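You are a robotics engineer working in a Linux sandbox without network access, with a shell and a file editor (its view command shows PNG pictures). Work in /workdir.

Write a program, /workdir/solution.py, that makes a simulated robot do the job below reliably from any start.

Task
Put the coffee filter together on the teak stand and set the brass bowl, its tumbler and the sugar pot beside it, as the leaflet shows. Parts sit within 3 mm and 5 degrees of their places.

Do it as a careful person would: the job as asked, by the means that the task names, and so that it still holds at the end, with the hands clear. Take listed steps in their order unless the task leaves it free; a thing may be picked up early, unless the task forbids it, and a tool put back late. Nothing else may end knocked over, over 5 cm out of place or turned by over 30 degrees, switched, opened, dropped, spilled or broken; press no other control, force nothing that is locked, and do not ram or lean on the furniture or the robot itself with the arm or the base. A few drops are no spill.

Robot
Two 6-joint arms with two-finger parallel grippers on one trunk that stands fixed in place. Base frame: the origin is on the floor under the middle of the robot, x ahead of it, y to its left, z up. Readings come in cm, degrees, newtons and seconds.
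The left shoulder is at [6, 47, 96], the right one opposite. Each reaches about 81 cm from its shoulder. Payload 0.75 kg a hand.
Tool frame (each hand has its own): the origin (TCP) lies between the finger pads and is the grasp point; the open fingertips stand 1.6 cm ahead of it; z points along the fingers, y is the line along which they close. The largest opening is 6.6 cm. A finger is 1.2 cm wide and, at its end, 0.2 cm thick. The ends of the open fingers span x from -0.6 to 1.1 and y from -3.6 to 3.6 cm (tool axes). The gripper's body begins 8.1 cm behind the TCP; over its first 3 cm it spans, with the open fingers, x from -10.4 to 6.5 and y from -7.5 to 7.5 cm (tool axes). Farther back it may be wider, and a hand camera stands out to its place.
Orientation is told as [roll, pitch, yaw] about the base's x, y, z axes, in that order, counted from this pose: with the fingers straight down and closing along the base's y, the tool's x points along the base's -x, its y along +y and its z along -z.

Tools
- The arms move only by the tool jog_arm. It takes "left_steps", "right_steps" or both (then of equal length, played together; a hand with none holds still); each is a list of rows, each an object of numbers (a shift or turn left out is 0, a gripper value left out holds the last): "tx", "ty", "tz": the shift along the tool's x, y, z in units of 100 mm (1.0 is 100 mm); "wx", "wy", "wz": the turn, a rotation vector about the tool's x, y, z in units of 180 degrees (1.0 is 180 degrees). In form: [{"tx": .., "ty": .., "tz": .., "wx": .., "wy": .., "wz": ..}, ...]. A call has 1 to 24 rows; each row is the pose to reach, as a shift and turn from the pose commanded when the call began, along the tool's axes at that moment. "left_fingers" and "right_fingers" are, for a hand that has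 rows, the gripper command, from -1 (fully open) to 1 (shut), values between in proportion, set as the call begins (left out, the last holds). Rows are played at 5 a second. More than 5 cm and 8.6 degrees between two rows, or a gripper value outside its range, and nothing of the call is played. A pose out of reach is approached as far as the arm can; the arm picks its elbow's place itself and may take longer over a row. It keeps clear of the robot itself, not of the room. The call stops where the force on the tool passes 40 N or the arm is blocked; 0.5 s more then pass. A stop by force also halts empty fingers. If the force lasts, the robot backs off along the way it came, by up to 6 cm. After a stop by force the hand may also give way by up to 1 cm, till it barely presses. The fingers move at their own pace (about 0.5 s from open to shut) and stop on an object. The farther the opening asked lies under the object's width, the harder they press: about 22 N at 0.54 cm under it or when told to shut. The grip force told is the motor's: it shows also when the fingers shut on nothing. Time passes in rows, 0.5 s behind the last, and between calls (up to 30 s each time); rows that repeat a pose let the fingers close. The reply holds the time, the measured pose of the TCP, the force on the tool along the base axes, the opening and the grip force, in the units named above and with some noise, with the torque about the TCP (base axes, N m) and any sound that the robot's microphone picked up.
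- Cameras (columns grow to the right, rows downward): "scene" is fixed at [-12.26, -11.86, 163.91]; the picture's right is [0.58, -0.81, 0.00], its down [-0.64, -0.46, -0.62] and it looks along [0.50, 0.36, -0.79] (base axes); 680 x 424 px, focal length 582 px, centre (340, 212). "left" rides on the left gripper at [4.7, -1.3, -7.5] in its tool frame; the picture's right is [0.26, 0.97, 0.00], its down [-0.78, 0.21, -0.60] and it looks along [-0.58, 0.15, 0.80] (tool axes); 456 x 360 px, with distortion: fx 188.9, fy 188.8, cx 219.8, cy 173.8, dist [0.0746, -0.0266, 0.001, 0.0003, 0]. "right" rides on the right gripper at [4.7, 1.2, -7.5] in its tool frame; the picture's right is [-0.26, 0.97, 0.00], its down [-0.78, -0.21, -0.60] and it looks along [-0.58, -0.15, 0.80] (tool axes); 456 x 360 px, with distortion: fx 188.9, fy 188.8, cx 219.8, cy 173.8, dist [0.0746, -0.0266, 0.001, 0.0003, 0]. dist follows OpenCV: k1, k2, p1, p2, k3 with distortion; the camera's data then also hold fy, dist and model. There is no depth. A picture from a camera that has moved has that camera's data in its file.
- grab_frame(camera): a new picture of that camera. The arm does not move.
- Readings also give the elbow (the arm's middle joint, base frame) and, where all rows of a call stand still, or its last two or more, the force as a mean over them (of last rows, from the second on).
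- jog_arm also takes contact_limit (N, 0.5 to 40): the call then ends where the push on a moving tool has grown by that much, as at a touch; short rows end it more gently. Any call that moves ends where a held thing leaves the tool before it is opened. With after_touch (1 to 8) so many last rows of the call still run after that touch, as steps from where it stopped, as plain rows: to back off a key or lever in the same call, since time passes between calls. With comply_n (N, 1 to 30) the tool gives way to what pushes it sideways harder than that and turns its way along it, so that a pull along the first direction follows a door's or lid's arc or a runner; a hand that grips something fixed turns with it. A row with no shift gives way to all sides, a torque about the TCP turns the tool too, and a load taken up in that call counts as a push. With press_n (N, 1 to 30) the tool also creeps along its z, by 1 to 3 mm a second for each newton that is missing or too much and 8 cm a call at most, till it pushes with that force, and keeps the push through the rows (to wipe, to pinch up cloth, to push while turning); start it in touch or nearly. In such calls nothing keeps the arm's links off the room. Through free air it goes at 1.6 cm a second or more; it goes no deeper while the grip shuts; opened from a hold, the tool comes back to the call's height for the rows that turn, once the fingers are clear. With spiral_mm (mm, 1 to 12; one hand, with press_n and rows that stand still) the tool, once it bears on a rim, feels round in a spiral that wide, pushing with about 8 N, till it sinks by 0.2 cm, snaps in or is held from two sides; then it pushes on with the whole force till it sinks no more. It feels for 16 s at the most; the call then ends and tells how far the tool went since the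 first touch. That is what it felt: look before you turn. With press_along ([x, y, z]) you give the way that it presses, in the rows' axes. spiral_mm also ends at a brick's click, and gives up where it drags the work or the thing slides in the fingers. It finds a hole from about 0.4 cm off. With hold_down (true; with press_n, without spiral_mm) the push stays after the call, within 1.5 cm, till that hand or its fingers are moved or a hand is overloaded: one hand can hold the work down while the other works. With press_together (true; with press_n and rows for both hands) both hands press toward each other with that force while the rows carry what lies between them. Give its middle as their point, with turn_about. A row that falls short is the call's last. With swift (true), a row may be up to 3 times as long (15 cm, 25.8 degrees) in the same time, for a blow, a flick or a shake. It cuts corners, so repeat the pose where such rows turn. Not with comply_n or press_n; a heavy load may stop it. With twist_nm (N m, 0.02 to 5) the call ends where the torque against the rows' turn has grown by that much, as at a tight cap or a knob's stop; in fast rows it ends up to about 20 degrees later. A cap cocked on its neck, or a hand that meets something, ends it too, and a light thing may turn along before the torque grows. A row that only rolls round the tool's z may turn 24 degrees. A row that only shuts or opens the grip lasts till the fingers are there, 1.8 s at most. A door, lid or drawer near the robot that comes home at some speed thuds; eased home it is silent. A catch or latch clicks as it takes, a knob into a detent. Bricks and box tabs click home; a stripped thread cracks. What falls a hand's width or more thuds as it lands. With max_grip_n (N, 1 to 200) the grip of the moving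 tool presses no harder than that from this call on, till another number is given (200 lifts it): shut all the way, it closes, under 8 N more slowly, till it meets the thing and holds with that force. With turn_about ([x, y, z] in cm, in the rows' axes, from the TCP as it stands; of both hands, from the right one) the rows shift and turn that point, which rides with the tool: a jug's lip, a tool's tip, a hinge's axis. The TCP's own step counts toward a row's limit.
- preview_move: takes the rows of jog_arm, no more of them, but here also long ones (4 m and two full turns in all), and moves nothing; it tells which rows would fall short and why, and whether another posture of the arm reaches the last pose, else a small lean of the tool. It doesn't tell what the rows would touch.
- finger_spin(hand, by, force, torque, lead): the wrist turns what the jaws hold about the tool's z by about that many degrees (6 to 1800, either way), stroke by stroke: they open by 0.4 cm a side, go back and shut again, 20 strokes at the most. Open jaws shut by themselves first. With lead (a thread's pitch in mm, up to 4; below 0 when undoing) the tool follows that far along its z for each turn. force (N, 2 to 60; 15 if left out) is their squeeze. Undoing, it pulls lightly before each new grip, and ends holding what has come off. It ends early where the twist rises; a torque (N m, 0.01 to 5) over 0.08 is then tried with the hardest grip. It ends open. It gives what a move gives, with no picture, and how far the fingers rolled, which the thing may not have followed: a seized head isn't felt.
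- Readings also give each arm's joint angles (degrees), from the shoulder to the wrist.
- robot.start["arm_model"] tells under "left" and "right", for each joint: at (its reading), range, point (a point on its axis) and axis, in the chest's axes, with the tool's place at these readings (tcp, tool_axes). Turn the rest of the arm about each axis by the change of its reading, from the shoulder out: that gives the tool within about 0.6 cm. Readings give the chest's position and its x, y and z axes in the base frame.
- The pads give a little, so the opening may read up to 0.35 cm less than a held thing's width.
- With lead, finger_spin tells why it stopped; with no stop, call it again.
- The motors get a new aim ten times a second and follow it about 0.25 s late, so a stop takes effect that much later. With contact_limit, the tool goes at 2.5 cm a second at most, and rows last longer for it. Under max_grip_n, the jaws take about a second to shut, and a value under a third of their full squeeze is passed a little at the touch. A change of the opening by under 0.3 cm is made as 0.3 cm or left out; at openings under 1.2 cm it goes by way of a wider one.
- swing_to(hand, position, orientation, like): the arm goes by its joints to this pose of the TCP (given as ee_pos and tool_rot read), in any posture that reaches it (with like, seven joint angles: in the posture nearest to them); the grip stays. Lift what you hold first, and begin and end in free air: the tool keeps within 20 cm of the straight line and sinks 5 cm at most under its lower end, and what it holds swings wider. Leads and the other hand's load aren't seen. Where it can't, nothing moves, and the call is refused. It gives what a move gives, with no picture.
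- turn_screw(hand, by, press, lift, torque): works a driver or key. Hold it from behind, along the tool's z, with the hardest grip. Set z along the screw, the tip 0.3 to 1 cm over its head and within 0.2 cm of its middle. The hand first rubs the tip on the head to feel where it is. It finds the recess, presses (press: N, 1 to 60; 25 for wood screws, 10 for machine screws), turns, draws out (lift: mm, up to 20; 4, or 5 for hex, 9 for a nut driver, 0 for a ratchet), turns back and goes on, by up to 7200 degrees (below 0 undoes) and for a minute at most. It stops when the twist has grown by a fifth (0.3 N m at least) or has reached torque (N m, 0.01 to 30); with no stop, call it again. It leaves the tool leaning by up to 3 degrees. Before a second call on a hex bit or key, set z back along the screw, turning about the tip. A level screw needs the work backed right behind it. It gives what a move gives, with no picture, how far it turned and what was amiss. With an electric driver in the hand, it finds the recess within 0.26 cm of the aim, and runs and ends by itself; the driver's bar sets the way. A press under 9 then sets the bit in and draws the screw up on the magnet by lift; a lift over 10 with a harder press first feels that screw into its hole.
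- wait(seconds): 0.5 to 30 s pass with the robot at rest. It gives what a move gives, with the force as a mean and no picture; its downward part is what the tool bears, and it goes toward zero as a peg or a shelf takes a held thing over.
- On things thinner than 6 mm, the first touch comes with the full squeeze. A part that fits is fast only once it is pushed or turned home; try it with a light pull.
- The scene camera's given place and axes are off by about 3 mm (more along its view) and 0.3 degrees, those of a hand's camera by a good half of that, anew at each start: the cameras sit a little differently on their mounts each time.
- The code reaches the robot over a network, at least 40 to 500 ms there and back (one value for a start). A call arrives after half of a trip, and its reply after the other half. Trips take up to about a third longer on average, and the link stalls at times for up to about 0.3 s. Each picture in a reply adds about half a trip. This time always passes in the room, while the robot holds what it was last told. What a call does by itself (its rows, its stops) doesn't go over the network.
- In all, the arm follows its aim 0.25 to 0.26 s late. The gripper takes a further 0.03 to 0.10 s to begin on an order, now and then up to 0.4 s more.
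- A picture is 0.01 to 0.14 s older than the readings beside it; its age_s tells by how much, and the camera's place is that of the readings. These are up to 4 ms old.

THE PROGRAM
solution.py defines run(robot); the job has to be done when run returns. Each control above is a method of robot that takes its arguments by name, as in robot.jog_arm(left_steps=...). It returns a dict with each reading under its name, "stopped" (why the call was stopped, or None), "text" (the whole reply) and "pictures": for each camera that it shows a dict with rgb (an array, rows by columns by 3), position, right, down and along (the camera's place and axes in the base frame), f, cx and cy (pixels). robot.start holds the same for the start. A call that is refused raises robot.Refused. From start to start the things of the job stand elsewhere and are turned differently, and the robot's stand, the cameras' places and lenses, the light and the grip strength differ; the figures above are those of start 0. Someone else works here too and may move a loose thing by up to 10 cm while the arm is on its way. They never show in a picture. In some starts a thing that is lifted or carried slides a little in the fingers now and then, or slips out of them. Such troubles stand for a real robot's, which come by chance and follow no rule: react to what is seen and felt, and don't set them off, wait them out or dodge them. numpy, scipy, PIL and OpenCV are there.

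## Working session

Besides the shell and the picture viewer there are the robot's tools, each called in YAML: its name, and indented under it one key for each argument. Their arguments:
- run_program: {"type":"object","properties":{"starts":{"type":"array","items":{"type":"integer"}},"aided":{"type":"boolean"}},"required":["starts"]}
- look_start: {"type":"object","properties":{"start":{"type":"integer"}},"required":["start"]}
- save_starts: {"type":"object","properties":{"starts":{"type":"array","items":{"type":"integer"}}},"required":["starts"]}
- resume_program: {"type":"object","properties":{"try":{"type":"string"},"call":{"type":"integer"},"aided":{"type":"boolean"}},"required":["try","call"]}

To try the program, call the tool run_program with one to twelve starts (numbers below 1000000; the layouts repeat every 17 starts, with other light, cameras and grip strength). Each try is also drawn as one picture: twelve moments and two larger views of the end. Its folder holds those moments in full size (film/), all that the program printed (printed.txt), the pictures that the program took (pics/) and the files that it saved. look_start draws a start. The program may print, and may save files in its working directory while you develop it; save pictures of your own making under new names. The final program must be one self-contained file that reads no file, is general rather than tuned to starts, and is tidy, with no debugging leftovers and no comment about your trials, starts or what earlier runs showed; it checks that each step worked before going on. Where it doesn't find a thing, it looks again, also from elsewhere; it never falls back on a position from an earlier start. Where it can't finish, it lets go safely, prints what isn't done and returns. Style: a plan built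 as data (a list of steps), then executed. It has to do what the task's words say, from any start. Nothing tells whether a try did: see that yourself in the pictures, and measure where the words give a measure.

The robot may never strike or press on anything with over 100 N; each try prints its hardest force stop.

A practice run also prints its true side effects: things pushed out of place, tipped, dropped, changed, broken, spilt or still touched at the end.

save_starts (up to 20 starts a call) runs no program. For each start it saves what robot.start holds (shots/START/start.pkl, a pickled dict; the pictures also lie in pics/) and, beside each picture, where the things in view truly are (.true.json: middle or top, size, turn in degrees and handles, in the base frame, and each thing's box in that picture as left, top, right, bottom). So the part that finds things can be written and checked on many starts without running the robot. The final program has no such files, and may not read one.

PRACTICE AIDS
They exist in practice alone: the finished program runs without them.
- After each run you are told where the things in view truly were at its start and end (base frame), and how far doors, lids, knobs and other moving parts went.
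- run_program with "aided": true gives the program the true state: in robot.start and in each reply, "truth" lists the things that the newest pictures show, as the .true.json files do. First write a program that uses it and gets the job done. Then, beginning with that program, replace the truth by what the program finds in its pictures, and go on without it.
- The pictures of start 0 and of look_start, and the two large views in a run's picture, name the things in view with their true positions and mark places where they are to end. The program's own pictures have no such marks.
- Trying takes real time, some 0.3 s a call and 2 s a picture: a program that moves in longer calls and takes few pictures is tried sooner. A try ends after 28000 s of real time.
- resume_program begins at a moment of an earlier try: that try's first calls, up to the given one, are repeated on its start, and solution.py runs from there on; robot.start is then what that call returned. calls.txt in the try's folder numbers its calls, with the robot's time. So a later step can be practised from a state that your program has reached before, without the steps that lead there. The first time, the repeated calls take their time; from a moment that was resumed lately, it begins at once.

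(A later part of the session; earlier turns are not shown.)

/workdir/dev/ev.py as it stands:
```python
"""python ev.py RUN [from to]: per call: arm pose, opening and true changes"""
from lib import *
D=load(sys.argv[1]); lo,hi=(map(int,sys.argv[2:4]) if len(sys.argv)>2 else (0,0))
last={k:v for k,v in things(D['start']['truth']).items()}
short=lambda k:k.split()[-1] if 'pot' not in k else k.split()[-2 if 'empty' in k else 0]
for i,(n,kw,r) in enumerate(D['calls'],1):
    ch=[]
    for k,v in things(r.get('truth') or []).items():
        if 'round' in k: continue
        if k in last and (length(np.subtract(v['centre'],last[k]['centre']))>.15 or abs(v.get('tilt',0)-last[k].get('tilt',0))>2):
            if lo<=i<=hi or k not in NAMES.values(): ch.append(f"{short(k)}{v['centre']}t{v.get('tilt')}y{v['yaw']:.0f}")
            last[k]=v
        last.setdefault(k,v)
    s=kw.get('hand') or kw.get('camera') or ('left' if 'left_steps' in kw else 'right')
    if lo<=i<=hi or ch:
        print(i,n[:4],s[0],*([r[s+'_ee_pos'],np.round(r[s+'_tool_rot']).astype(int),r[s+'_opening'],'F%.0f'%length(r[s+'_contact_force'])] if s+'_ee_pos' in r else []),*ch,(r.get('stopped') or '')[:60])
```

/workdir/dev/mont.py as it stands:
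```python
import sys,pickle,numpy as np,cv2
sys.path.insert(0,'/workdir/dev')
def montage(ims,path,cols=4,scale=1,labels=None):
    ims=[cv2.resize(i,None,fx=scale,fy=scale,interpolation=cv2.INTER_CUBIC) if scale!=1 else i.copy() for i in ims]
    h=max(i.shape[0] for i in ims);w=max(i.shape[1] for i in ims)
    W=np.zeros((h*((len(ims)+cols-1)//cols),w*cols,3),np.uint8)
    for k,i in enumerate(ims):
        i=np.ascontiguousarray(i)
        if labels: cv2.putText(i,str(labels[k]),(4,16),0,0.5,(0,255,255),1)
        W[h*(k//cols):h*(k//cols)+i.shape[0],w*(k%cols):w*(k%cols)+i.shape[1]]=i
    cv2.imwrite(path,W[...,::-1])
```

run_program:
  starts: [200,201,202,203,204,205,206,207,208,209]

```text
start 200: the program ran to its end; ended at 430 s after 295 calls; force stops 0; side effects: none; picture: runs/023_start200/film.png
truly, at the start (base frame, cm): empty lower pot middle [48.8, 37.1, 79.0], turned -83.0 degrees; upper coffee pot middle [39.4, 35.3, 79.6], turned -87.0 degrees; coffee plunger middle [37.3, 27.2, 78.0], turned -53.0 degrees; filter lid middle [36.9, 16.4, 77.3], turned -81.0 degrees; brass bowl middle [50.0, -2.7, 78.0], turned -90.0 degrees; brass tumbler middle [38.6, 5.6, 79.7], turned -112.0 degrees; sugar pot middle [37.5, -5.7, 78.1], turned -150.0 degrees; cucumber round middle [40.8, -14.2, 77.5], turned 52.0 degrees; cucumber round middle [40.8, -21.7, 77.5], turned 115.0 degrees; tomato round middle [48.2, -18.0, 77.6], turned 134.0 degrees; tomato ketchup bottle flip lid middle [62.5, 20.0, 96.0], turned to -0.0 degrees (shut 0.0, open 150.0); dial middle [61.0, 33.0, 80.8], turned to 0.0 degrees (shut 0.0, open 355.0); kitchen timer middle [61.0, 33.0, 77.7], turned 90.0 degrees; teak coffee stand middle [50.5, 17.3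, 76.9], turned -90.0 degrees; tomato ketchup bottle middle [62.5, 20.0, 85.8], turned 82.0 degrees; pale wooden board middle [44.5, -25.5, 76.6], turned -90.0 degrees
truly, at the end (base frame, cm): empty lower pot middle [50.5, 26.8, 80.0], turned -138.0 degrees; upper coffee pot middle [50.5, 26.8, 85.6], turned -127.0 degrees; filter lid middle [50.5, 26.8, 89.6], turned -94.0 degrees; brass bowl middle [50.6, 17.2, 79.0], turned -2.0 degrees; brass tumbler middle [50.5, 17.2, 81.1], turned -133.0 degrees; sugar pot middle [50.4, 7.7, 79.1], turned -101.0 degrees; cucumber round middle [40.8, -36.8, 77.5], turned 139.0 degrees; cucumber round middle [40.8, -29.2, 77.5], turned -11.0 degrees; leaflet middle [44.6, 63.8, 89.3], turned -91.0 degrees; tomato round middle [48.2, -32.9, 77.6], turned -83.0 degrees; cucumber round middle [40.8, -21.7, 77.5], turned 115.0 degrees; pale wooden board middle [44.5, -25.5, 76.6], turned -90.0 degrees; tomato round middle [48.2, -25.5, 77.6], turned 6.0 degrees
truly, parts that move: tomato ketchup bottle flip lid turns from 0 (shut) to 150 (open) degrees: -0 at the start, -0 to -0 on the way, -0 at the end; dial turns from 0 (shut) to 355 (open) degrees: 0 at the start, 0 to 0 on the way, 0 at the end; lunch box lid turns from 0 (shut) to 105 (open) degrees: -0 at the start, -0 to -0 on the way, -0 at the end
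Setback: the fingers did not close on the plunger
All parts are in their places.

start 201: the program ran to its end; ended at 481 s after 310 calls; force stops 0; side effects: none; picture: runs/023_start201/film.png
truly, at the start (base frame, cm): empty lower pot middle [44.8, 21.1, 79.0], turned -97.0 degrees; upper coffee pot middle [34.5, 21.0, 79.6], turned -93.0 degrees; coffee plunger middle [32.5, 13.8, 78.0], turned -93.0 degrees; filter lid middle [34.3, 4.4, 77.3], turned 103.0 degrees; brass bowl middle [44.7, -18.2, 78.0], turned 89.0 degrees; brass tumbler middle [31.2, -5.5, 79.7], turned -25.0 degrees; sugar pot middle [32.3, -15.5, 78.1], turned 165.0 degrees; tomato ketchup bottle flip lid middle [57.5, 5.0, 96.0], turned to -0.0 degrees (shut 0.0, open 150.0); dial middle [56.0, 18.0, 80.8], turned to 0.0 degrees (shut 0.0, open 355.0); tomato ketchup bottle middle [57.5, 5.0, 85.8], turned 82.0 degrees; teak coffee stand middle [45.5, 2.3, 76.9], turned -90.0 degrees; kitchen timer middle [56.0, 18.0, 77.7], turned 90.0 degrees; tiny steel salt bowl middle [59.8, -4.5, 77.4], turned 90.0 degrees; leaflet middle [39.4, 48.5, 89.3], turned -90.0 degrees; lunch box lid middle [72.0, 22.3, 82.7], turned to -0.0 degrees (shut 0.0, open 105.0); cucumber round middle [35.8, -29.3, 77.5], turned 52.0 degrees
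truly, at the end (base frame, cm): empty lower pot middle [45.3, 12.0, 80.0], turned -141.0 degrees; upper coffee pot middle [45.4, 11.9, 85.6], turned -135.0 degrees; filter lid middle [45.4, 11.9, 89.6], turned 120.0 degrees; brass bowl middle [45.4, 2.2, 79.0], turned 87.0 degrees; brass tumbler middle [45.4, 2.2, 81.1], turned -54.0 degrees; sugar pot middle [45.5, -7.3, 79.1], turned -169.0 degrees; leaflet middle [39.4, 48.5, 89.3], turned -90.0 degrees; cucumber round middle [35.8, -44.2, 77.5], turned -11.0 degrees; cucumber round middle [35.8, -36.8, 77.5], turned 115.0 degrees; cucumber round middle [35.8, -51.8, 77.5], turned 139.0 degrees; cucumber round middle [35.8, -29.3, 77.5], turned 52.0 degrees; pale wooden board middle [39.5, -40.5, 76.6], turned -90.0 degrees; tomato round middle [43.2, -40.5, 77.6], turned 6.0 degrees; tomato round middle [43.2, -48.0, 77.6], turned -83.0 degrees; tomato round middle [43.2, -33.0, 77.6], turned 134.0 degrees; steel bowl of green chutney middle [57.2, -40.0, 78.2], turned 90.0 degrees
truly, parts that move: tomato ketchup bottle flip lid turns from 0 (shut) to 150 (open) degrees: -0 at the start, -0 to -0 on the way, -0 at the end; dial turns from 0 (shut) to 355 (open) degrees: 0 at the start, 0 to 0 on the way, 0 at the end; lunch box lid turns from 0 (shut) to 105 (open) degrees: -0 at the start, -0 to -0 on the way, -0 at the end
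Setback: the upper pot is not where it was
All parts are in their places.

start 202: the program ran to its end; ended at 422 s after 287 calls; force stops 0; side effects: none; picture: runs/023_start202/film.png
truly, at the start (base frame, cm): empty lower pot middle [44.8, 22.5, 79.0], turned -87.0 degrees; upper coffee pot middle [31.2, 21.9, 79.6], turned -138.0 degrees; coffee plunger middle [29.6, 12.6, 78.0], turned 160.0 degrees; filter lid middle [32.7, 1.7, 77.3], turned -99.0 degrees; brass bowl middle [43.6, -18.1, 78.0], turned -88.0 degrees; brass tumbler middle [32.5, -7.8, 79.7], turned -109.0 degrees; sugar pot middle [32.7, -17.0, 78.1], turned -89.0 degrees; cucumber round middle [35.8, -29.3, 77.5], turned 52.0 degrees; small steel dip bowl middle [56.2, -15.0, 77.8], turned 90.0 degrees; tomato round middle [43.2, -33.0, 77.6], turned 134.0 degrees; tomato ketchup bottle flip lid middle [57.5, 5.0, 96.0], turned to -0.0 degrees (shut 0.0, open 150.0); teak coffee stand middle [45.5, 2.3, 76.9], turned -90.0 degrees; cucumber round middle [35.8, -36.8, 77.5], turned 115.0 degrees; tomato ketchup bottle middle [57.5, 5.0, 85.8], turned 82.0 degrees; tiny steel salt bowl middle [59.8, -4.5, 77.4], turned 90.0 degrees; tomato round middle [43.2, -40.5, 77.6], turned 6.0 degrees
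truly, at the end (base frame, cm): empty lower pot middle [45.4, 11.9, 80.0], turned -129.0 degrees; upper coffee pot middle [45.3, 11.9, 85.6], turned 169.0 degrees; filter lid middle [45.3, 11.9, 89.6], turned -101.0 degrees; brass bowl middle [45.5, 2.2, 79.0], turned -106.0 degrees; brass tumbler middle [45.6, 2.4, 81.1], turned -126.0 degrees; sugar pot middle [45.4, -7.4, 79.1], turned -63.0 degrees; leaflet middle [39.4, 48.5, 89.3], turned -90.0 degrees; cucumber round middle [35.8, -44.2, 77.5], turned -11.0 degrees; cucumber round middle [35.8, -36.8, 77.5], turned 115.0 degrees; cucumber round middle [35.8, -51.8, 77.5], turned 139.0 degrees; pale wooden board middle [39.5, -40.5, 76.6], turned -90.0 degrees; cucumber round middle [35.8, -29.3, 77.5], turned 52.0 degrees; tomato round middle [43.2, -40.5, 77.6], turned 6.0 degrees; tomato round middle [43.2, -48.0, 77.6], turned -83.0 degrees; tomato round middle [43.2, -33.0, 77.6], turned 134.0 degrees
truly, parts that move: tomato ketchup bottle flip lid turns from 0 (shut) to 150 (open) degrees: -0 at the start, -0 to -0 on the way, -0 at the end; dial turns from 0 (shut) to 355 (open) degrees: 0 at the start, 0 to 0 on the way, 0 at the end; lunch box lid turns from 0 (shut) to 105 (open) degrees: -0 at the start, -0 to -0 on the way, -0 at the end
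All parts are in their places.

start 203: the program ran to its end; ended at 432 s after 305 calls; force stops 0; side effects: none; picture: runs/023_start203/film.png
truly, at the start (base frame, cm): empty lower pot middle [53.7, 22.5, 79.0], turned -85.0 degrees; upper coffee pot middle [44.0, 20.8, 79.6], turned -90.0 degrees; coffee plunger middle [45.4, 12.7, 78.0], turned -86.0 degrees; filter lid middle [40.2, 3.2, 77.3], turned -172.0 degrees; brass bowl middle [55.9, -17.8, 78.0], turned -89.0 degrees; brass tumbler middle [42.1, -10.1, 79.7], turned -103.0 degrees; sugar pot middle [42.2, -18.9, 78.1], turned 73.0 degrees; cucumber round middle [45.8, -29.3, 77.5], turned 52.0 degrees; cucumber round middle [45.8, -36.8, 77.5], turned 115.0 degrees; tomato round middle [53.2, -33.0, 77.6], turned 134.0 degrees; teak coffee stand middle [55.5, 2.3, 76.9], turned -90.0 degrees; tomato ketchup bottle flip lid middle [67.5, 5.0, 96.0], turned to -0.0 degrees (shut 0.0, open 150.0); pale wooden board middle [49.5, -40.5, 76.6], turned -90.0 degrees; cucumber round middle [45.8, -44.2, 77.5], turned -11.0 degrees; tomato round middle [53.2, -40.5, 77.6], turned 6.0 degrees; small steel dip bowl middle [66.2, -15.0, 77.8], turned 90.0 degrees
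truly, at the end (base frame, cm): empty lower pot middle [55.5, 11.8, 80.0], turned -141.0 degrees; upper coffee pot middle [55.5, 11.8, 85.6], turned -125.0 degrees; filter lid middle [55.4, 11.8, 89.6], turned 174.0 degrees; brass bowl middle [55.5, 2.2, 79.0], turned -60.0 degrees; brass tumbler middle [55.5, 2.2, 81.1], turned -69.0 degrees; sugar pot middle [55.4, -7.3, 79.1], turned 92.0 degrees; leaflet middle [49.4, 48.5, 89.3], turned -90.0 degrees; cucumber round middle [45.8, -44.2, 77.5], turned -11.0 degrees; cucumber round middle [45.8, -36.8, 77.5], turned 115.0 degrees; cucumber round middle [45.8, -51.8, 77.5], turned 139.0 degrees; cucumber round middle [45.8, -29.3, 77.5], turned 52.0 degrees; pale wooden board middle [49.5, -40.5, 76.6], turned -90.0 degrees; tomato round middle [53.2, -40.5, 77.6], turned 6.0 degrees; tomato round middle [53.2, -48.0, 77.6], turned -83.0 degrees; tomato round middle [53.2, -33.0, 77.6], turned 134.0 degrees
truly, parts that move: tomato ketchup bottle flip lid turns from 0 (shut) to 150 (open) degrees: -0 at the start, -0 to -0 on the way, -0 at the end; dial turns from 0 (shut) to 355 (open) degrees: 0 at the start, 0 to 0 on the way, 0 at the end; lunch box lid turns from 0 (shut) to 105 (open) degrees: -0 at the start, -0 to -0 on the way, -0 at the end; sandwich press switch turns from -7 (shut) to 7 (open) degrees: -7 at the start, -7 to -7 on the way, -7 at the end
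All parts are in their places.

start 204: the program ran to its end; ended at 395 s after 277 calls; force stops 0; side effects: none; picture: runs/023_start204/film.png
truly, at the start (base frame, cm): empty lower pot middle [49.4, 37.9, 79.0], turned -92.0 degrees; upper coffee pot middle [37.2, 35.2, 79.6], turned -159.0 degrees; coffee plunger middle [38.7, 25.5, 78.0], turned -96.0 degrees; filter lid middle [39.0, 18.1, 77.3], turned -90.0 degrees; brass bowl middle [50.3, -3.6, 78.0], turned -90.0 degrees; brass tumbler middle [36.7, 10.1, 79.7], turned -91.0 degrees; sugar pot middle [36.8, -0.6, 78.1], turned 114.0 degrees; tomato ketchup bottle flip lid middle [62.5, 20.0, 96.0], turned to -0.0 degrees (shut 0.0, open 150.0); teak coffee stand middle [50.5, 17.3, 76.9], turned -90.0 degrees; cucumber round middle [40.8, -14.3, 77.5], turned 52.0 degrees; dial middle [61.0, 33.0, 80.8], turned to 0.0 degrees (shut 0.0, open 355.0); tomato ketchup bottle middle [62.5, 20.0, 85.8], turned 82.0 degrees; kitchen timer middle [61.0, 33.0, 77.7], turned 90.0 degrees; cucumber round middle [40.8, -21.8, 77.5], turned 115.0 degrees; tomato round middle [48.2, -18.0, 77.6], turned 134.0 degrees; leaflet middle [44.4, 63.5, 89.3], turned -90.0 degrees
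truly, at the end (base frame, cm): empty lower pot middle [50.5, 26.8, 80.0], turned -126.0 degrees; upper coffee pot middle [50.5, 26.8, 85.6], turned -170.0 degrees; filter lid middle [50.5, 26.8, 89.6], turned -73.0 degrees; brass bowl middle [50.4, 17.3, 79.0], turned -10.0 degrees; brass tumbler middle [50.4, 17.3, 81.1], turned -111.0 degrees; sugar pot middle [50.4, 7.6, 79.1], turned 133.0 degrees; cucumber round middle [40.8, -36.8, 77.5], turned 139.0 degrees; cucumber round middle [40.8, -29.2, 77.5], turned -11.0 degrees; leaflet middle [44.5, 63.8, 89.3], turned -90.0 degrees; tomato round middle [48.2, -33.0, 77.6], turned -83.0 degrees; cucumber round middle [40.8, -21.8, 77.5], turned 115.0 degrees; pale wooden board middle [44.5, -25.5, 76.6], turned -90.0 degrees; tomato round middle [48.2, -25.5, 77.6], turned 6.0 degrees
truly, parts that move: tomato ketchup bottle flip lid turns from 0 (shut) to 150 (open) degrees: -0 at the start, -0 to -0 on the way, -0 at the end; dial turns from 0 (shut) to 355 (open) degrees: 0 at the start, 0 to 0 on the way, 0 at the end; lunch box lid turns from 0 (shut) to 105 (open) degrees: -0 at the start, -0 to -0 on the way, -0 at the end
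All parts are in their places.

start 205: the program ran to its end; ended at 425 s after 272 calls; force stops 0; side effects: none; picture: runs/023_start205/film.png
truly, at the start (base frame, cm): empty lower pot middle [50.0, 36.9, 79.0], turned -80.0 degrees; upper coffee pot middle [37.0, 36.0, 79.6], turned 112.0 degrees; coffee plunger middle [36.0, 27.0, 78.0], turned -99.0 degrees; filter lid middle [38.1, 16.8, 77.3], turned -103.0 degrees; brass bowl middle [50.3, -4.1, 78.0], turned 93.0 degrees; brass tumbler middle [35.9, 7.8, 79.7], turned -91.0 degrees; sugar pot middle [37.2, -0.6, 78.1], turned 15.0 degrees; tomato ketchup bottle flip lid middle [62.5, 20.0, 96.0], turned to -0.0 degrees (shut 0.0, open 150.0); dial middle [61.0, 33.0, 80.8], turned to 0.0 degrees (shut 0.0, open 355.0); tomato ketchup bottle middle [62.5, 20.0, 85.8], turned 82.0 degrees; kitchen timer middle [61.0, 33.0, 77.7], turned 90.0 degrees; teak coffee stand middle [50.5, 17.3, 76.9], turned -90.0 degrees; cucumber round middle [40.8, -14.3, 77.5], turned 52.0 degrees; leaflet middle [44.4, 63.5, 89.3], turned -90.0 degrees; cucumber round middle [40.8, -21.8, 77.5], turned 115.0 degrees; tomato round middle [48.2, -18.0, 77.6], turned 134.0 degrees
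truly, at the end (base frame, cm): empty lower pot middle [50.5, 27.0, 80.0], turned -114.0 degrees; upper coffee pot middle [50.5, 27.0, 85.6], turned 68.0 degrees; filter lid middle [50.6, 27.1, 89.6], turned -106.0 degrees; brass bowl middle [50.4, 17.2, 79.0], turned -178.0 degrees; brass tumbler middle [50.4, 17.2, 81.1], turned -111.0 degrees; sugar pot middle [50.4, 7.8, 79.1], turned 34.0 degrees; cucumber round middle [40.8, -36.8, 77.5], turned 139.0 degrees; cucumber round middle [40.8, -29.2, 77.5], turned -11.0 degrees; leaflet middle [44.4, 63.5, 89.3], turned -90.0 degrees; tomato round middle [48.2, -33.0, 77.6], turned -83.0 degrees; cucumber round middle [40.8, -21.8, 77.5], turned 115.0 degrees; pale wooden board middle [44.5, -25.5, 76.6], turned -90.0 degrees; tomato round middle [48.2, -25.5, 77.6], turned 6.0 degrees
truly, parts that move: tomato ketchup bottle flip lid turns from 0 (shut) to 150 (open) degrees: -0 at the start, -0 to -0 on the way, -0 at the end; dial turns from 0 (shut) to 355 (open) degrees: 0 at the start, 0 to 0 on the way, 0 at the end; lunch box lid turns from 0 (shut) to 105 (open) degrees: -0 at the start, -0 to -0 on the way, -0 at the end
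All parts are in their places.

start 206: the program ran to its end; ended at 459 s after 319 calls; force stops 0; side effects: none; picture: runs/023_start206/film.png
truly, at the start (base frame, cm): empty lower pot middle [47.0, 36.4, 79.0], turned -94.0 degrees; upper coffee pot middle [39.0, 35.8, 79.6], turned -90.0 degrees; coffee plunger middle [37.7, 27.5, 78.0], turned -72.0 degrees; filter lid middle [32.6, 17.5, 77.3], turned -122.0 degrees; brass bowl middle [48.9, -4.1, 78.0], turned -80.0 degrees; brass tumbler middle [36.9, 6.8, 79.7], turned -6.0 degrees; sugar pot middle [37.1, -1.8, 78.1], turned -24.0 degrees; cucumber round middle [40.8, -14.2, 77.5], turned 52.0 degrees; cucumber round middle [40.8, -21.7, 77.5], turned 115.0 degrees; tomato round middle [48.2, -18.0, 77.6], turned 134.0 degrees; pale wooden board middle [44.5, -25.5, 76.6], turned -90.0 degrees; tomato round middle [48.2, -25.5, 77.6], turned 6.0 degrees; small steel dip bowl middle [61.2, 0.0, 77.8], turned 90.0 degrees; dial middle [61.0, 33.0, 80.8], turned to 0.0 degrees (shut 0.0, open 355.0); cucumber round middle [40.8, -29.2, 77.5], turned -11.0 degrees; teak coffee stand middle [50.5, 17.3, 76.9], turned -90.0 degrees
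truly, at the end (base frame, cm): empty lower pot middle [50.4, 26.9, 80.0], turned -131.0 degrees; filter lid middle [50.4, 26.7, 89.6], turned -136.0 degrees; brass bowl middle [50.4, 17.3, 79.0], turned 9.0 degrees; brass tumbler middle [50.4, 17.3, 81.1], turned -27.0 degrees; sugar pot middle [50.3, 7.8, 79.1], turned -5.0 degrees; cucumber round middle [40.8, -36.8, 77.5], turned 139.0 degrees; cucumber round middle [40.8, -29.2, 77.5], turned -11.0 degrees; leaflet middle [44.3, 63.5, 89.3], turned -90.0 degrees; tomato round middle [48.2, -32.9, 77.6], turned -83.0 degrees; cucumber round middle [40.8, -21.7, 77.5], turned 115.0 degrees; pale wooden board middle [44.5, -25.5, 76.6], turned -90.0 degrees; tomato round middle [48.2, -25.5, 77.6], turned 6.0 degrees
truly, parts that move: dial turns from 0 (shut) to 355 (open) degrees: 0 at the start, 0 to 0 on the way, 0 at the end; tomato ketchup bottle flip lid turns from 0 (shut) to 150 (open) degrees: -0 at the start, -0 to -0 on the way, -0 at the end; lunch box lid turns from 0 (shut) to 105 (open) degrees: -0 at the start, -0 to -0 on the way, -0 at the end
Setback: the left arm was stopped: stopped in row 6 (left hand): the held thing left the tool; the commanded pose is now the measured one
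All parts are in their places.

start 207: the program ran to its end; ended at 429 s after 309 calls; force stops 0; side effects: none; picture: runs/023_start207/film.png
truly, at the start (base frame, cm): empty lower pot middle [50.2, 36.7, 79.0], turned -81.0 degrees; upper coffee pot middle [39.0, 35.8, 79.6], turned -90.0 degrees; coffee plunger middle [36.8, 25.9, 78.0], turned -170.0 degrees; filter lid middle [39.0, 18.1, 77.3], turned -90.0 degrees; brass bowl middle [50.0, -2.7, 78.0], turned -90.0 degrees; brass tumbler middle [37.0, 9.7, 79.7], turned -80.0 degrees; sugar pot middle [39.4, 0.4, 78.1], turned 96.0 degrees; cucumber round middle [40.8, -14.3, 77.5], turned 52.0 degrees; cucumber round middle [40.8, -21.8, 77.5], turned 115.0 degrees; dial middle [61.0, 33.0, 80.8], turned to 0.0 degrees (shut 0.0, open 355.0); tomato round middle [48.2, -18.0, 77.6], turned 134.0 degrees; kitchen timer middle [61.0, 33.0, 77.7], turned 90.0 degrees; teak coffee stand middle [50.5, 17.3, 76.9], turned -90.0 degrees; leaflet middle [44.4, 63.5, 89.3], turned -90.0 degrees; tomato ketchup bottle middle [62.5, 20.0, 85.8], turned 82.0 degrees; pale wooden board middle [44.5, -25.5, 76.6], turned -90.0 degrees
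truly, at the end (base frame, cm): empty lower pot middle [50.5, 26.9, 80.0], turned -116.0 degrees; upper coffee pot middle [50.4, 26.9, 85.6], turned -134.0 degrees; filter lid middle [50.4, 26.8, 89.6], turned -85.0 degrees; brass bowl middle [50.4, 17.3, 79.0], turned -13.0 degrees; brass tumbler middle [50.4, 17.3, 81.1], turned -74.0 degrees; sugar pot middle [50.3, 7.8, 79.1], turned 115.0 degrees; cucumber round middle [40.8, -36.8, 77.5], turned 139.0 degrees; leaflet middle [44.4, 63.5, 89.3], turned -90.0 degrees; cucumber round middle [40.8, -29.2, 77.5], turned -11.0 degrees; tomato round middle [48.2, -33.0, 77.6], turned -83.0 degrees; cucumber round middle [40.8, -21.8, 77.5], turned 115.0 degrees; pale wooden board middle [44.5, -25.5, 76.6], turned -90.0 degrees; tomato round middle [48.2, -25.5, 77.6], turned 6.0 degrees
truly, parts that move: dial turns from 0 (shut) to 355 (open) degrees: 0 at the start, 0 to 0 on the way, 0 at the end; tomato ketchup bottle flip lid turns from 0 (shut) to 150 (open) degrees: -0 at the start, -0 to -0 on the way, -0 at the end; lunch box lid turns from 0 (shut) to 105 (open) degrees: -0 at the start, -0 to -0 on the way, -0 at the end
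Setback: the brass tumbler is not where it was
All parts are in their places.

start 208: the program ran to its end; ended at 429 s after 276 calls; force stops 0; side effects: none; picture: runs/023_start208/film.png
truly, at the start (base frame, cm): empty lower pot middle [45.0, 21.9, 79.0], turned -83.0 degrees; upper coffee pot middle [30.2, 22.6, 79.6], turned -13.0 degrees; coffee plunger middle [29.7, 12.5, 78.0], turned 10.0 degrees; filter lid middle [33.2, 1.2, 77.3], turned -85.0 degrees; brass bowl middle [45.0, -17.7, 78.0], turned -90.0 degrees; brass tumbler middle [33.6, -8.0, 79.7], turned -96.0 degrees; sugar pot middle [32.6, -18.4, 78.1], turned -46.0 degrees; cucumber round middle [35.8, -29.2, 77.5], turned 52.0 degrees; tomato ketchup bottle flip lid middle [57.5, 5.0, 96.0], turned to -0.0 degrees (shut 0.0, open 150.0); tomato round middle [43.2, -33.0, 77.6], turned 134.0 degrees; cucumber round middle [35.8, -36.7, 77.5], turned 115.0 degrees; teak coffee stand middle [45.5, 2.3, 76.9], turned -90.0 degrees; small steel dip bowl middle [56.2, -15.0, 77.8], turned 90.0 degrees; tomato ketchup bottle middle [57.5, 5.0, 85.8], turned 82.0 degrees; pale wooden board middle [39.5, -40.5, 76.6], turned -90.0 degrees; dial middle [56.0, 18.0, 80.8], turned to 0.0 degrees (shut 0.0, open 355.0)
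truly, at the end (base frame, cm): empty lower pot middle [45.4, 11.9, 80.0], turned -124.0 degrees; upper coffee pot middle [45.3, 11.8, 85.6], turned -54.0 degrees; filter lid middle [45.2, 11.8, 89.6], turned -85.0 degrees; brass bowl middle [45.5, 2.2, 79.0], turned -98.0 degrees; brass tumbler middle [45.6, 2.2, 81.1], turned -125.0 degrees; sugar pot middle [45.5, -7.2, 79.1], turned -21.0 degrees; leaflet middle [39.5, 48.7, 89.3], turned -89.0 degrees; cucumber round middle [35.8, -44.2, 77.5], turned -11.0 degrees; cucumber round middle [35.8, -36.7, 77.5], turned 115.0 degrees; cucumber round middle [35.8, -51.8, 77.5], turned 139.0 degrees; pale wooden board middle [39.5, -40.5, 76.6], turned -90.0 degrees; cucumber round middle [35.8, -29.2, 77.5], turned 52.0 degrees; tomato round middle [43.2, -40.5, 77.6], turned 6.0 degrees; tomato round middle [43.2, -48.0, 77.6], turned -83.0 degrees; tomato round middle [43.2, -33.0, 77.6], turned 134.0 degrees
truly, parts that move: tomato ketchup bottle flip lid turns from 0 (shut) to 150 (open) degrees: -0 at the start, -0 to -0 on the way, -0 at the end; dial turns from 0 (shut) to 355 (open) degrees: 0 at the start, 0 to 0 on the way, 0 at the end; lunch box lid turns from 0 (shut) to 105 (open) degrees: -0 at the start, -0 to -0 on the way, -0 at the end
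All parts are in their places.

start 209: the program ran to its end; ended at 390 s after 280 calls; force stops 0; side effects: none; picture: runs/023_start209/film.png
truly, at the start (base frame, cm): empty lower pot middle [48.9, 36.2, 79.0], turned -89.0 degrees; upper coffee pot middle [38.3, 35.9, 79.6], turned 3.0 degrees; coffee plunger middle [36.5, 26.5, 78.0], turned 169.0 degrees; filter lid middle [36.4, 18.8, 77.3], turned -93.0 degrees; brass bowl middle [50.0, -2.7, 78.0], turned -90.0 degrees; brass tumbler middle [36.7, 7.1, 79.7], turned -77.0 degrees; sugar pot middle [37.4, -2.5, 78.1], turned -17.0 degrees; tomato ketchup bottle flip lid middle [62.5, 20.0, 96.0], turned to -0.0 degrees (shut 0.0, open 150.0); cucumber round middle [40.8, -14.2, 77.5], turned 52.0 degrees; cucumber round middle [40.8, -21.7, 77.5], turned 115.0 degrees; tomato round middle [48.2, -18.0, 77.6], turned 134.0 degrees; tomato ketchup bottle middle [62.5, 20.0, 85.8], turned 82.0 degrees; teak coffee stand middle [50.5, 17.3, 76.9], turned -90.0 degrees; dial middle [61.0, 33.0, 80.8], turned to 0.0 degrees (shut 0.0, open 355.0); pale wooden board middle [44.5, -25.5, 76.6], turned -90.0 degrees; tomato round middle [48.2, -25.5, 77.6], turned 6.0 degrees
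truly, at the end (base frame, cm): empty lower pot middle [50.5, 27.0, 80.0], turned -123.0 degrees; upper coffee pot middle [50.5, 26.9, 85.6], turned -40.0 degrees; filter lid middle [50.5, 26.9, 89.6], turned -77.0 degrees; brass bowl middle [50.5, 17.2, 79.0], turned -10.0 degrees; brass tumbler middle [50.4, 17.2, 81.1], turned -100.0 degrees; sugar pot middle [50.5, 7.6, 79.1], turned 2.0 degrees; cucumber round middle [40.8, -36.8, 77.5], turned 139.0 degrees; leaflet middle [44.3, 63.5, 89.3], turned -90.0 degrees; tomato round middle [48.2, -32.9, 77.6], turned -83.0 degrees; cucumber round middle [40.8, -21.7, 77.5], turned 115.0 degrees; pale wooden board middle [44.5, -25.5, 76.6], turned -90.0 degrees
truly, parts that move: tomato ketchup bottle flip lid turns from 0 (shut) to 150 (open) degrees: -0 at the start, -0 to -0 on the way, -0 at the end; dial turns from 0 (shut) to 355 (open) degrees: 0 at the start, 0 to 0 on the way, 0 at the end; lunch box lid turns from 0 (shut) to 105 (open) degrees: -0 at the start, -0 to -0 on the way, -0 at the end
All parts are in their places.
```

```bash
cd /workdir/runs/023_start208; ls . film | head -40; ls pics | tail -4; grep -v "slide?" notes.txt | cut -c1-150
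```

```text
.:
calls.txt
film
film.png
log.pkl
notes.txt
pics
printed.txt
solution.py

film:
00_0s.png
01_17s.png
02_39s.png
03_69s.png
04_95s.png
05_123s.png
06_148s.png
07_192s.png
08_243s.png
09_300s.png
10_355s.png
11_429s.png
307_right.json
307_right.png
313_left.json
313_left.png
17 survey 4 []
17 grasp lower pot 1.27 left 3.4 [ 46.19  22.83  79.52   0.   -25.    40.  ]
19 sight lower pot teak  0.00/0 lower 0.67/153 [45.91 22.35 76.  ] 0.0 0.33
21 sight lower pot teak  0.00/0 lower 0.68/159 [45.88 22.36 75.99] 0.0 0.04
24 at grasp 0.04
27 load lower 0.72/175 teak  0.66/14 [45.92 22.55 77.65] 0.5 [1.63 0.01 3.06] 5.61
36 load lower 0.69/175 teak  0.61/78 [46.53 12.58 78.93] 0.14 [ 1.63 -0.01  3.05] 5.61
38 load lower 0.69/175 teak  0.63/75 [46.54 12.43 78.3 ] 0.54 [ 1.62 -0.01  3.06] 5.61
42 load lower 0.64/175 teak  0.59/63 [46.41 12.4  77.07] 0.07 [ 1.64 -0.02  3.04] 5.61
42 seat 0.04 [0. 0. 0.]
42    off [-0.08 -0.01  0.07] 0.07
45 sight lower pot teak  0.67/111 lower 0.70/177 [46.39 12.41 76.97] 0.29 0.11
45    off [-0.07 -0.01 -0.03] 0.29
45 grasp upper pot 2.85 left 4.6 [ 31.19  23.83  80.72   0.   -25.    40.  ]
47 sight upper pot teak  0.73/47 upper 0.70/144 [31.21 23.13 76.  ] 0.0 0.58
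49 sight upper pot teak  0.68/42 upper 0.71/144 [31.19 23.09 76.01] 0.0 0.05
53 at grasp 0.04
56 load upper 0.66/144 teak  0.53/15 [31.31 23.09 77.97] 0.29 [2.22 0.   4.2 ] 5.64
71 load upper 0.78/144 teak  0.66/56 lower 0.73/50 [46.3  12.59 85.93] 0.16 [ 2.24 -0.02  4.19] 5.64
73 load upper 0.74/144 teak  0.67/63 lower 0.73/27 [46.23 12.49 83.32] 0.18 [ 2.23 -0.02  4.19] 5.64
77 load upper 0.71/144 teak  0.67/69 lower 0.50/32 [46.33 12.41 81.92] 0.2 [ 2.24 -0.02  4.19] 5.64
77 seat 0.06 [0. 0. 0.]
77    off [ 0.02 -0.03 -0.08] 0.2
80 sight upper pot teak  0.69/105 upper 0.80/144 [46.34 12.42 81.89] 0.13 0.04
80    off [ 0.04 -0.04 -0.11] 0.13
80 grasp plunger 0.46 left 3.4 [ 30.47  13.    79.96   0.   -15.     0.  ]
82 sight plunger teak  0.75/105 plung 0.82/82 [30.72 13.12 76.  ] 0.0 0.41
84 sight plunger teak  0.68/109 plung 0.83/81 [30.73 13.12 76.  ] 0.0 0.01
88 at grasp 0.11
91 load plung 0.73/68 teak  0.00/0 [30.83 13.21 78.09] 0.74 [ 1.21 -0.04  3.74] 1.25
104 load plung 0.72/69 teak  0.73/172 upper 0.81/67 [46.22 12.34 92.22] 0.7 [ 1.27 -0.05  3.7 ] 1.25
107 load plung 0.79/68 teak  0.72/165 upper 0.82/69 [46.43 12.4  89.67] 0.35 [ 1.25 -0.05  3.7 ] 1.25
114 load plung 0.78/29 teak  0.67/160 upper 0.56/49 [46.17 12.46 84.95] 0.34 [ 1.2  -0.03  3.75] 1.25
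114 seat 0.03 [0. 0. 0.]
114    off [-0.1   0.04 -0.05] 0.34
117 sight plunger teak  0.69/192 plung 0.72/39 [46.25 12.4  84.86] 0.46 0.13
117    off [-0.02  0.   -0.14] 0.46
117 grasp lid 0.39 left 2.2 [ 33.99   1.67  79.33   0.   -15.     0.  ]
119 sight lid teak  0.76/163 lid 0.76/114 [34.13  1.81 76.  ] 0.0 0.19
122 sight lid teak  0.70/164 lid 0.80/113 [34.14  1.81 76.01] 0.0 0.0
126 at grasp 0.1
129 load lid 0.75/84 teak  0.65/18 [34.1   1.81 77.64] 0.22 [0.76 0.   3.19] 1.65
142 load lid 0.77/84 teak  0.72/91 upper 0.67/42 [46.37 12.11 92.35] 0.67 [ 0.77 -0.02  3.15] 1.65
145 load lid 0.80/83 teak  0.68/100 upper 0.00/0 [46.19 12.26 89.59] 0.18 [ 0.77 -0.02  3.14] 1.65
150 load lid 0.79/83 teak  0.66/98 upper 0.19/81 [46.2  12.37 88.18] 0.09 [ 0.76 -0.02  3.14] 1.65
150 seat 0.03 [0. 0. 0.]
150    off [-0.08 -0.   -0.07] 0.09
153 sight lid teak  0.67/116 lid 0.78/93 [46.2  12.38 88.19] 0.45 0.01
153    off [-0.06  0.   -0.06] 0.45
153 grasp brass bowl 1.82 right 3.9 [ 45.1  -20.52  79.01  14.    -5.   -20.  ]
158 sight brass bowl teak  0.55/56 brass 0.74/173 [ 45.88 -17.08  75.99] 0.0 0.14
160 sight brass bowl teak  0.44/46 brass 0.74/163 [ 45.88 -17.09  75.99] 0.0 0.01
164 at grasp 0.1
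167 load brass 0.50/98 teak  0.00/0 [ 45.57 -17.27  77.65] 0.96 [0.58 2.93 3.49] 0.46
182 load brass 0.61/100 teak  0.74/38 [46.16  2.97 79.07] 0.13 [0.58 2.93 3.51] 0.46
185 load brass 0.62/100 teak  0.73/36 [46.36  2.93 78.3 ] 0.15 [0.58 2.93 3.51] 0.46
193 load brass 0.63/100 teak  0.68/30 [46.28  2.89 77.08] 0.42 [0.6  2.9  3.48] 0.46
193 seat 0.14 [0. 0. 0.]
193    off [-0.06  0.02  0.08] 0.42
196 sight brass bowl teak  0.73/67 brass 0.62/130 [46.34  2.9  76.97] 0.15 0.12
196    off [ 0.01  0.01 -0.03] 0.15
196 grasp brass tumbler 0.31 right 7.3 [34.66 -9.79 81.84  6.   -5.    0.  ]
198 sight brass tumbler teak  0.75/124 brass 0.69/148 [34.47 -7.37 76.02] 0.0 0.14
201 sight brass tumbler teak  0.74/112 brass 0.67/146 [34.45 -7.4  76.03] 0.0 0.04
204 at grasp 0.08
207 load brass 0.62/88 teak  0.51/14 [34.34 -7.7  77.71] 1.49 [0.83 1.66 6.11] 0.43
220 load brass 0.55/88 teak  0.71/93 brass 0.73/113 [46.27  2.81 84.18] 0.45 [0.82 1.6  6.12] 0.43
223 load brass 0.61/70 teak  0.73/68 brass 0.72/80 [46.39  2.84 77.65] 0.45 [0.87 1.64 6.15] 0.43
226 load brass 0.63/70 teak  0.76/68 brass 0.73/79 [46.45  2.96 77.39] 0.67 [0.89 1.7  6.17] 0.46
226 seat 0.05 [0. 0. 0.]
226    off [ 0.09  0.06 -0.01] 0.67
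229 sight brass tumbler teak  0.75/84 brass 0.72/110 [46.52  2.87 77.4 ] 0.24 0.11
229    off [ 0.13 -0.03 -0.  ] 0.24
229 grasp sugar pot 1.42 right 2.8 [ 33.27 -18.    78.87   0.   -15.     0.  ]
231 sight sugar pot teak  0.55/15 sugar 0.74/95 [ 33.42 -17.73  76.01] 0.0 0.5
233 sight sugar pot teak  0.61/19 sugar 0.72/95 [ 33.42 -17.75  76.01] 0.0 0.03
236 at grasp 0.08
239 load sugar 0.59/95 teak  0.00/0 [ 33.36 -17.55  77.99] 0.58 [ 0.98 -0.    2.66] 5.08
252 load sugar 0.68/95 teak  0.64/69 [46.47 -6.86 78.92] 0.36 [1.   0.   2.65] 5.08
255 load sugar 0.73/95 teak  0.66/63 [46.49 -6.83 78.09] 0.15 [ 1.   -0.    2.64] 5.08
262 load sugar 0.65/95 teak  0.52/67 [46.4  -6.6  77.06] 0.47 [ 0.97 -0.    2.67] 5.08
262 seat 0.04 [0. 0. 0.]
262    off [0.1  0.11 0.06] 0.47
265 sight sugar pot teak  0.66/94 sugar 0.67/96 [46.38 -6.58 77.  ] 0.27 0.07
265    off [0.04 0.13 0.  ] 0.27
267 review teak  0.78/130 sugar 0.50/93
269 review teak  0.75/128 brass 0.77/154
274 review teak  0.78/69 lid 0.73/113
```

View /workdir/runs/023_start208/film.png

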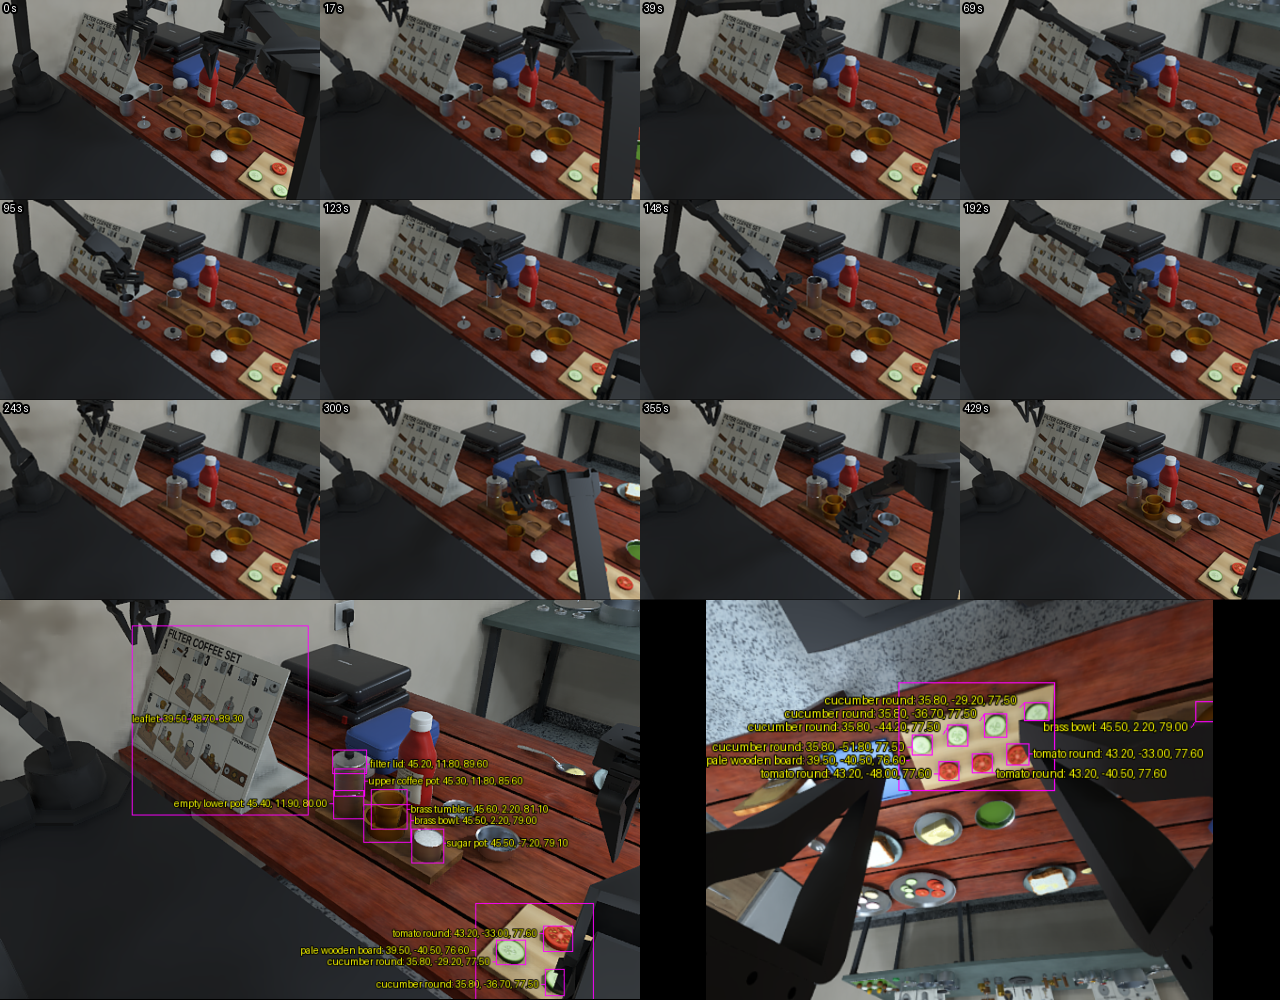

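```bash
cd /workdir/dev; export OMP_NUM_THREADS=1 OPENBLAS_NUM_THREADS=1; cat lib.py | head -60; for r in ../runs/019* ../runs/02[012]*; do echo $(basename $r) $(python ev.py $(basename $r) | grep -v "^$" | cut -c1-150 | head -5); done
```

```text
import glob,pickle,sys,json
sys.path.insert(0,'/workdir/dev')
from mont import montage
for f in sorted(glob.glob('/workdir/src/[0-9]*.py')): exec(compile(open(f).read(),f,'exec'))
PARTS=[st.part for st in PLAN]
NAMES=dict(zip(PARTS,['empty lower pot','upper coffee pot','coffee plunger','filter lid','brass bowl','brass tumbler','sugar pot']))
np.set_printoptions(precision=2,suppress=True,linewidth=200)
_solve=EdgeFit.solve
def _keep(self,values,cov,*a):
    out=_solve(self,values,cov,*a); self.v0,self.c0,self.out=values,cov,out; return out
EdgeFit.solve=_keep
def overlay(fits,s=2,gamma=.7):
    fits=list(fits.values()) if isinstance(fits,dict) else [fits]; p=fits[0].picture
    im=cv2.resize(((p.rgb/255.)**gamma*255*(0.6+0.4*p.clear.min(-1)[...,None])).astype('uint8'),None,fx=s,fy=s,interpolation=cv2.INTER_CUBIC)
    for fit in fits:
        root=np.zeros((len(fit.v0),1)); fit.linearise(fit.out[0],root)
        if not len(fit.at): continue
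        fit.refine(1.5,np.zeros(1))
        for u,k in zip(fit.at,fit.support):
            cv2.circle(im,tuple(((u+0.5)*s-0.5).round().astype(int)),1,(0,255,0) if k>0 else (255,0,255),-1)
    return im
def things(t):
    t=t['things'] if isinstance(t,dict) else t
    return {x['name']:x for x in t}
def load(run):
    d=run if run.startswith('/') else glob.glob(f'/workdir/runs/{run}')[0]
    D=pickle.load(open(d+'/log.pkl','rb')); D['dir']=d
    return D
def pic_data(D,i):
    name,kw,r=D['calls'][i]; c=kw['camera']; p=dict(r['pictures'][c]); k=sum(x[0]=='grab_frame' for x in D['calls'][:i]); p['rgb']=cv2.imread(sorted(glob.glob(D['dir']+'/pics/*.png'),key=lambda f:int(f.split('/')[-1].split('_')[0]))[3+k])[...,::-1].copy(); return p
class End(BaseException): pass
class Replay:
    class Refused(Exception): pass
    def __init__(s,run): s.D=load(run); s.start=s.D['start']; s.i=0
    def __getattr__(s,name):
        def call(**kw):
            if s.i>=len(s.D['calls']): raise End('log ends')
            n,k,r=s.D['calls'][s.i]
            if n!=name: raise End(f'diverged at {s.i}: {n} vs {name}')
            r=dict(r)
            if n=='grab_frame': r['pictures']={k['camera']:pic_data(s.D,s.i)}
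            s.i+=1
            if 'refused' in r: raise s.Refused(r['refused'])
            return r
        return call
019_start109
019_start11
019_start110
019_start111
019_start113
019_start114
019_start115
019_start6
020_start0
020_start1
020_start11
020_start2 66 jog_ l [48.6, 42.02, 96.68] [-1 11 40] 6.59 F6 leaflet[45.2, 63.4, 89.3]t0y-88 stopped in row 17 (left hand): the force on the tool passed
020_start4
020_start6 64 jog_ l [40.49, 24.93, 92.67] [-2 11 2] 6.56 F8 leaflet[40.7, 48.2, 89.3]t0y-86 66 jog_ l [39.49, 26.22, 93.07] [-2 12 41] 6.58 F16 leaflet[38.9, 49.5, 89.3]t0y-88
020_start8
020_start9
021_start1
021_start11
021_start13
021_start2
021_start4
021_start9
022_start0 18 jog_ l [50.1, 37.5, 85.77] [ 2 -27 34] 6.6 F5 leaflet[44.5, 63.8, 89.3]t0y-90 129 jog_ l [52.76, 36.0, 85.2] [ 1 -6 -148] 6.58 F5 leaflet[45.2, 64.8, 89.3]t0y-88
022_start14
022_start3
022_start4 284 jog_ r [43.25, -4.19, 82.11] [ 15 -2 -28] 0.54 F15 stand[45.5, 2.5, 76.9]t0y-90
022_start6
022_start8Traceback (most recent call last):
  File "/workdir/dev/ev.py", line 11, in <module>
    if lo<=i<=hi or k not in NAMES.values(): ch.append(f"{short(k)}{v['centre']}t{v.get('tilt')}y{v['yaw']:.0f}")
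                                                                                                  ~^^^^^^^
KeyError: 'yaw'
```

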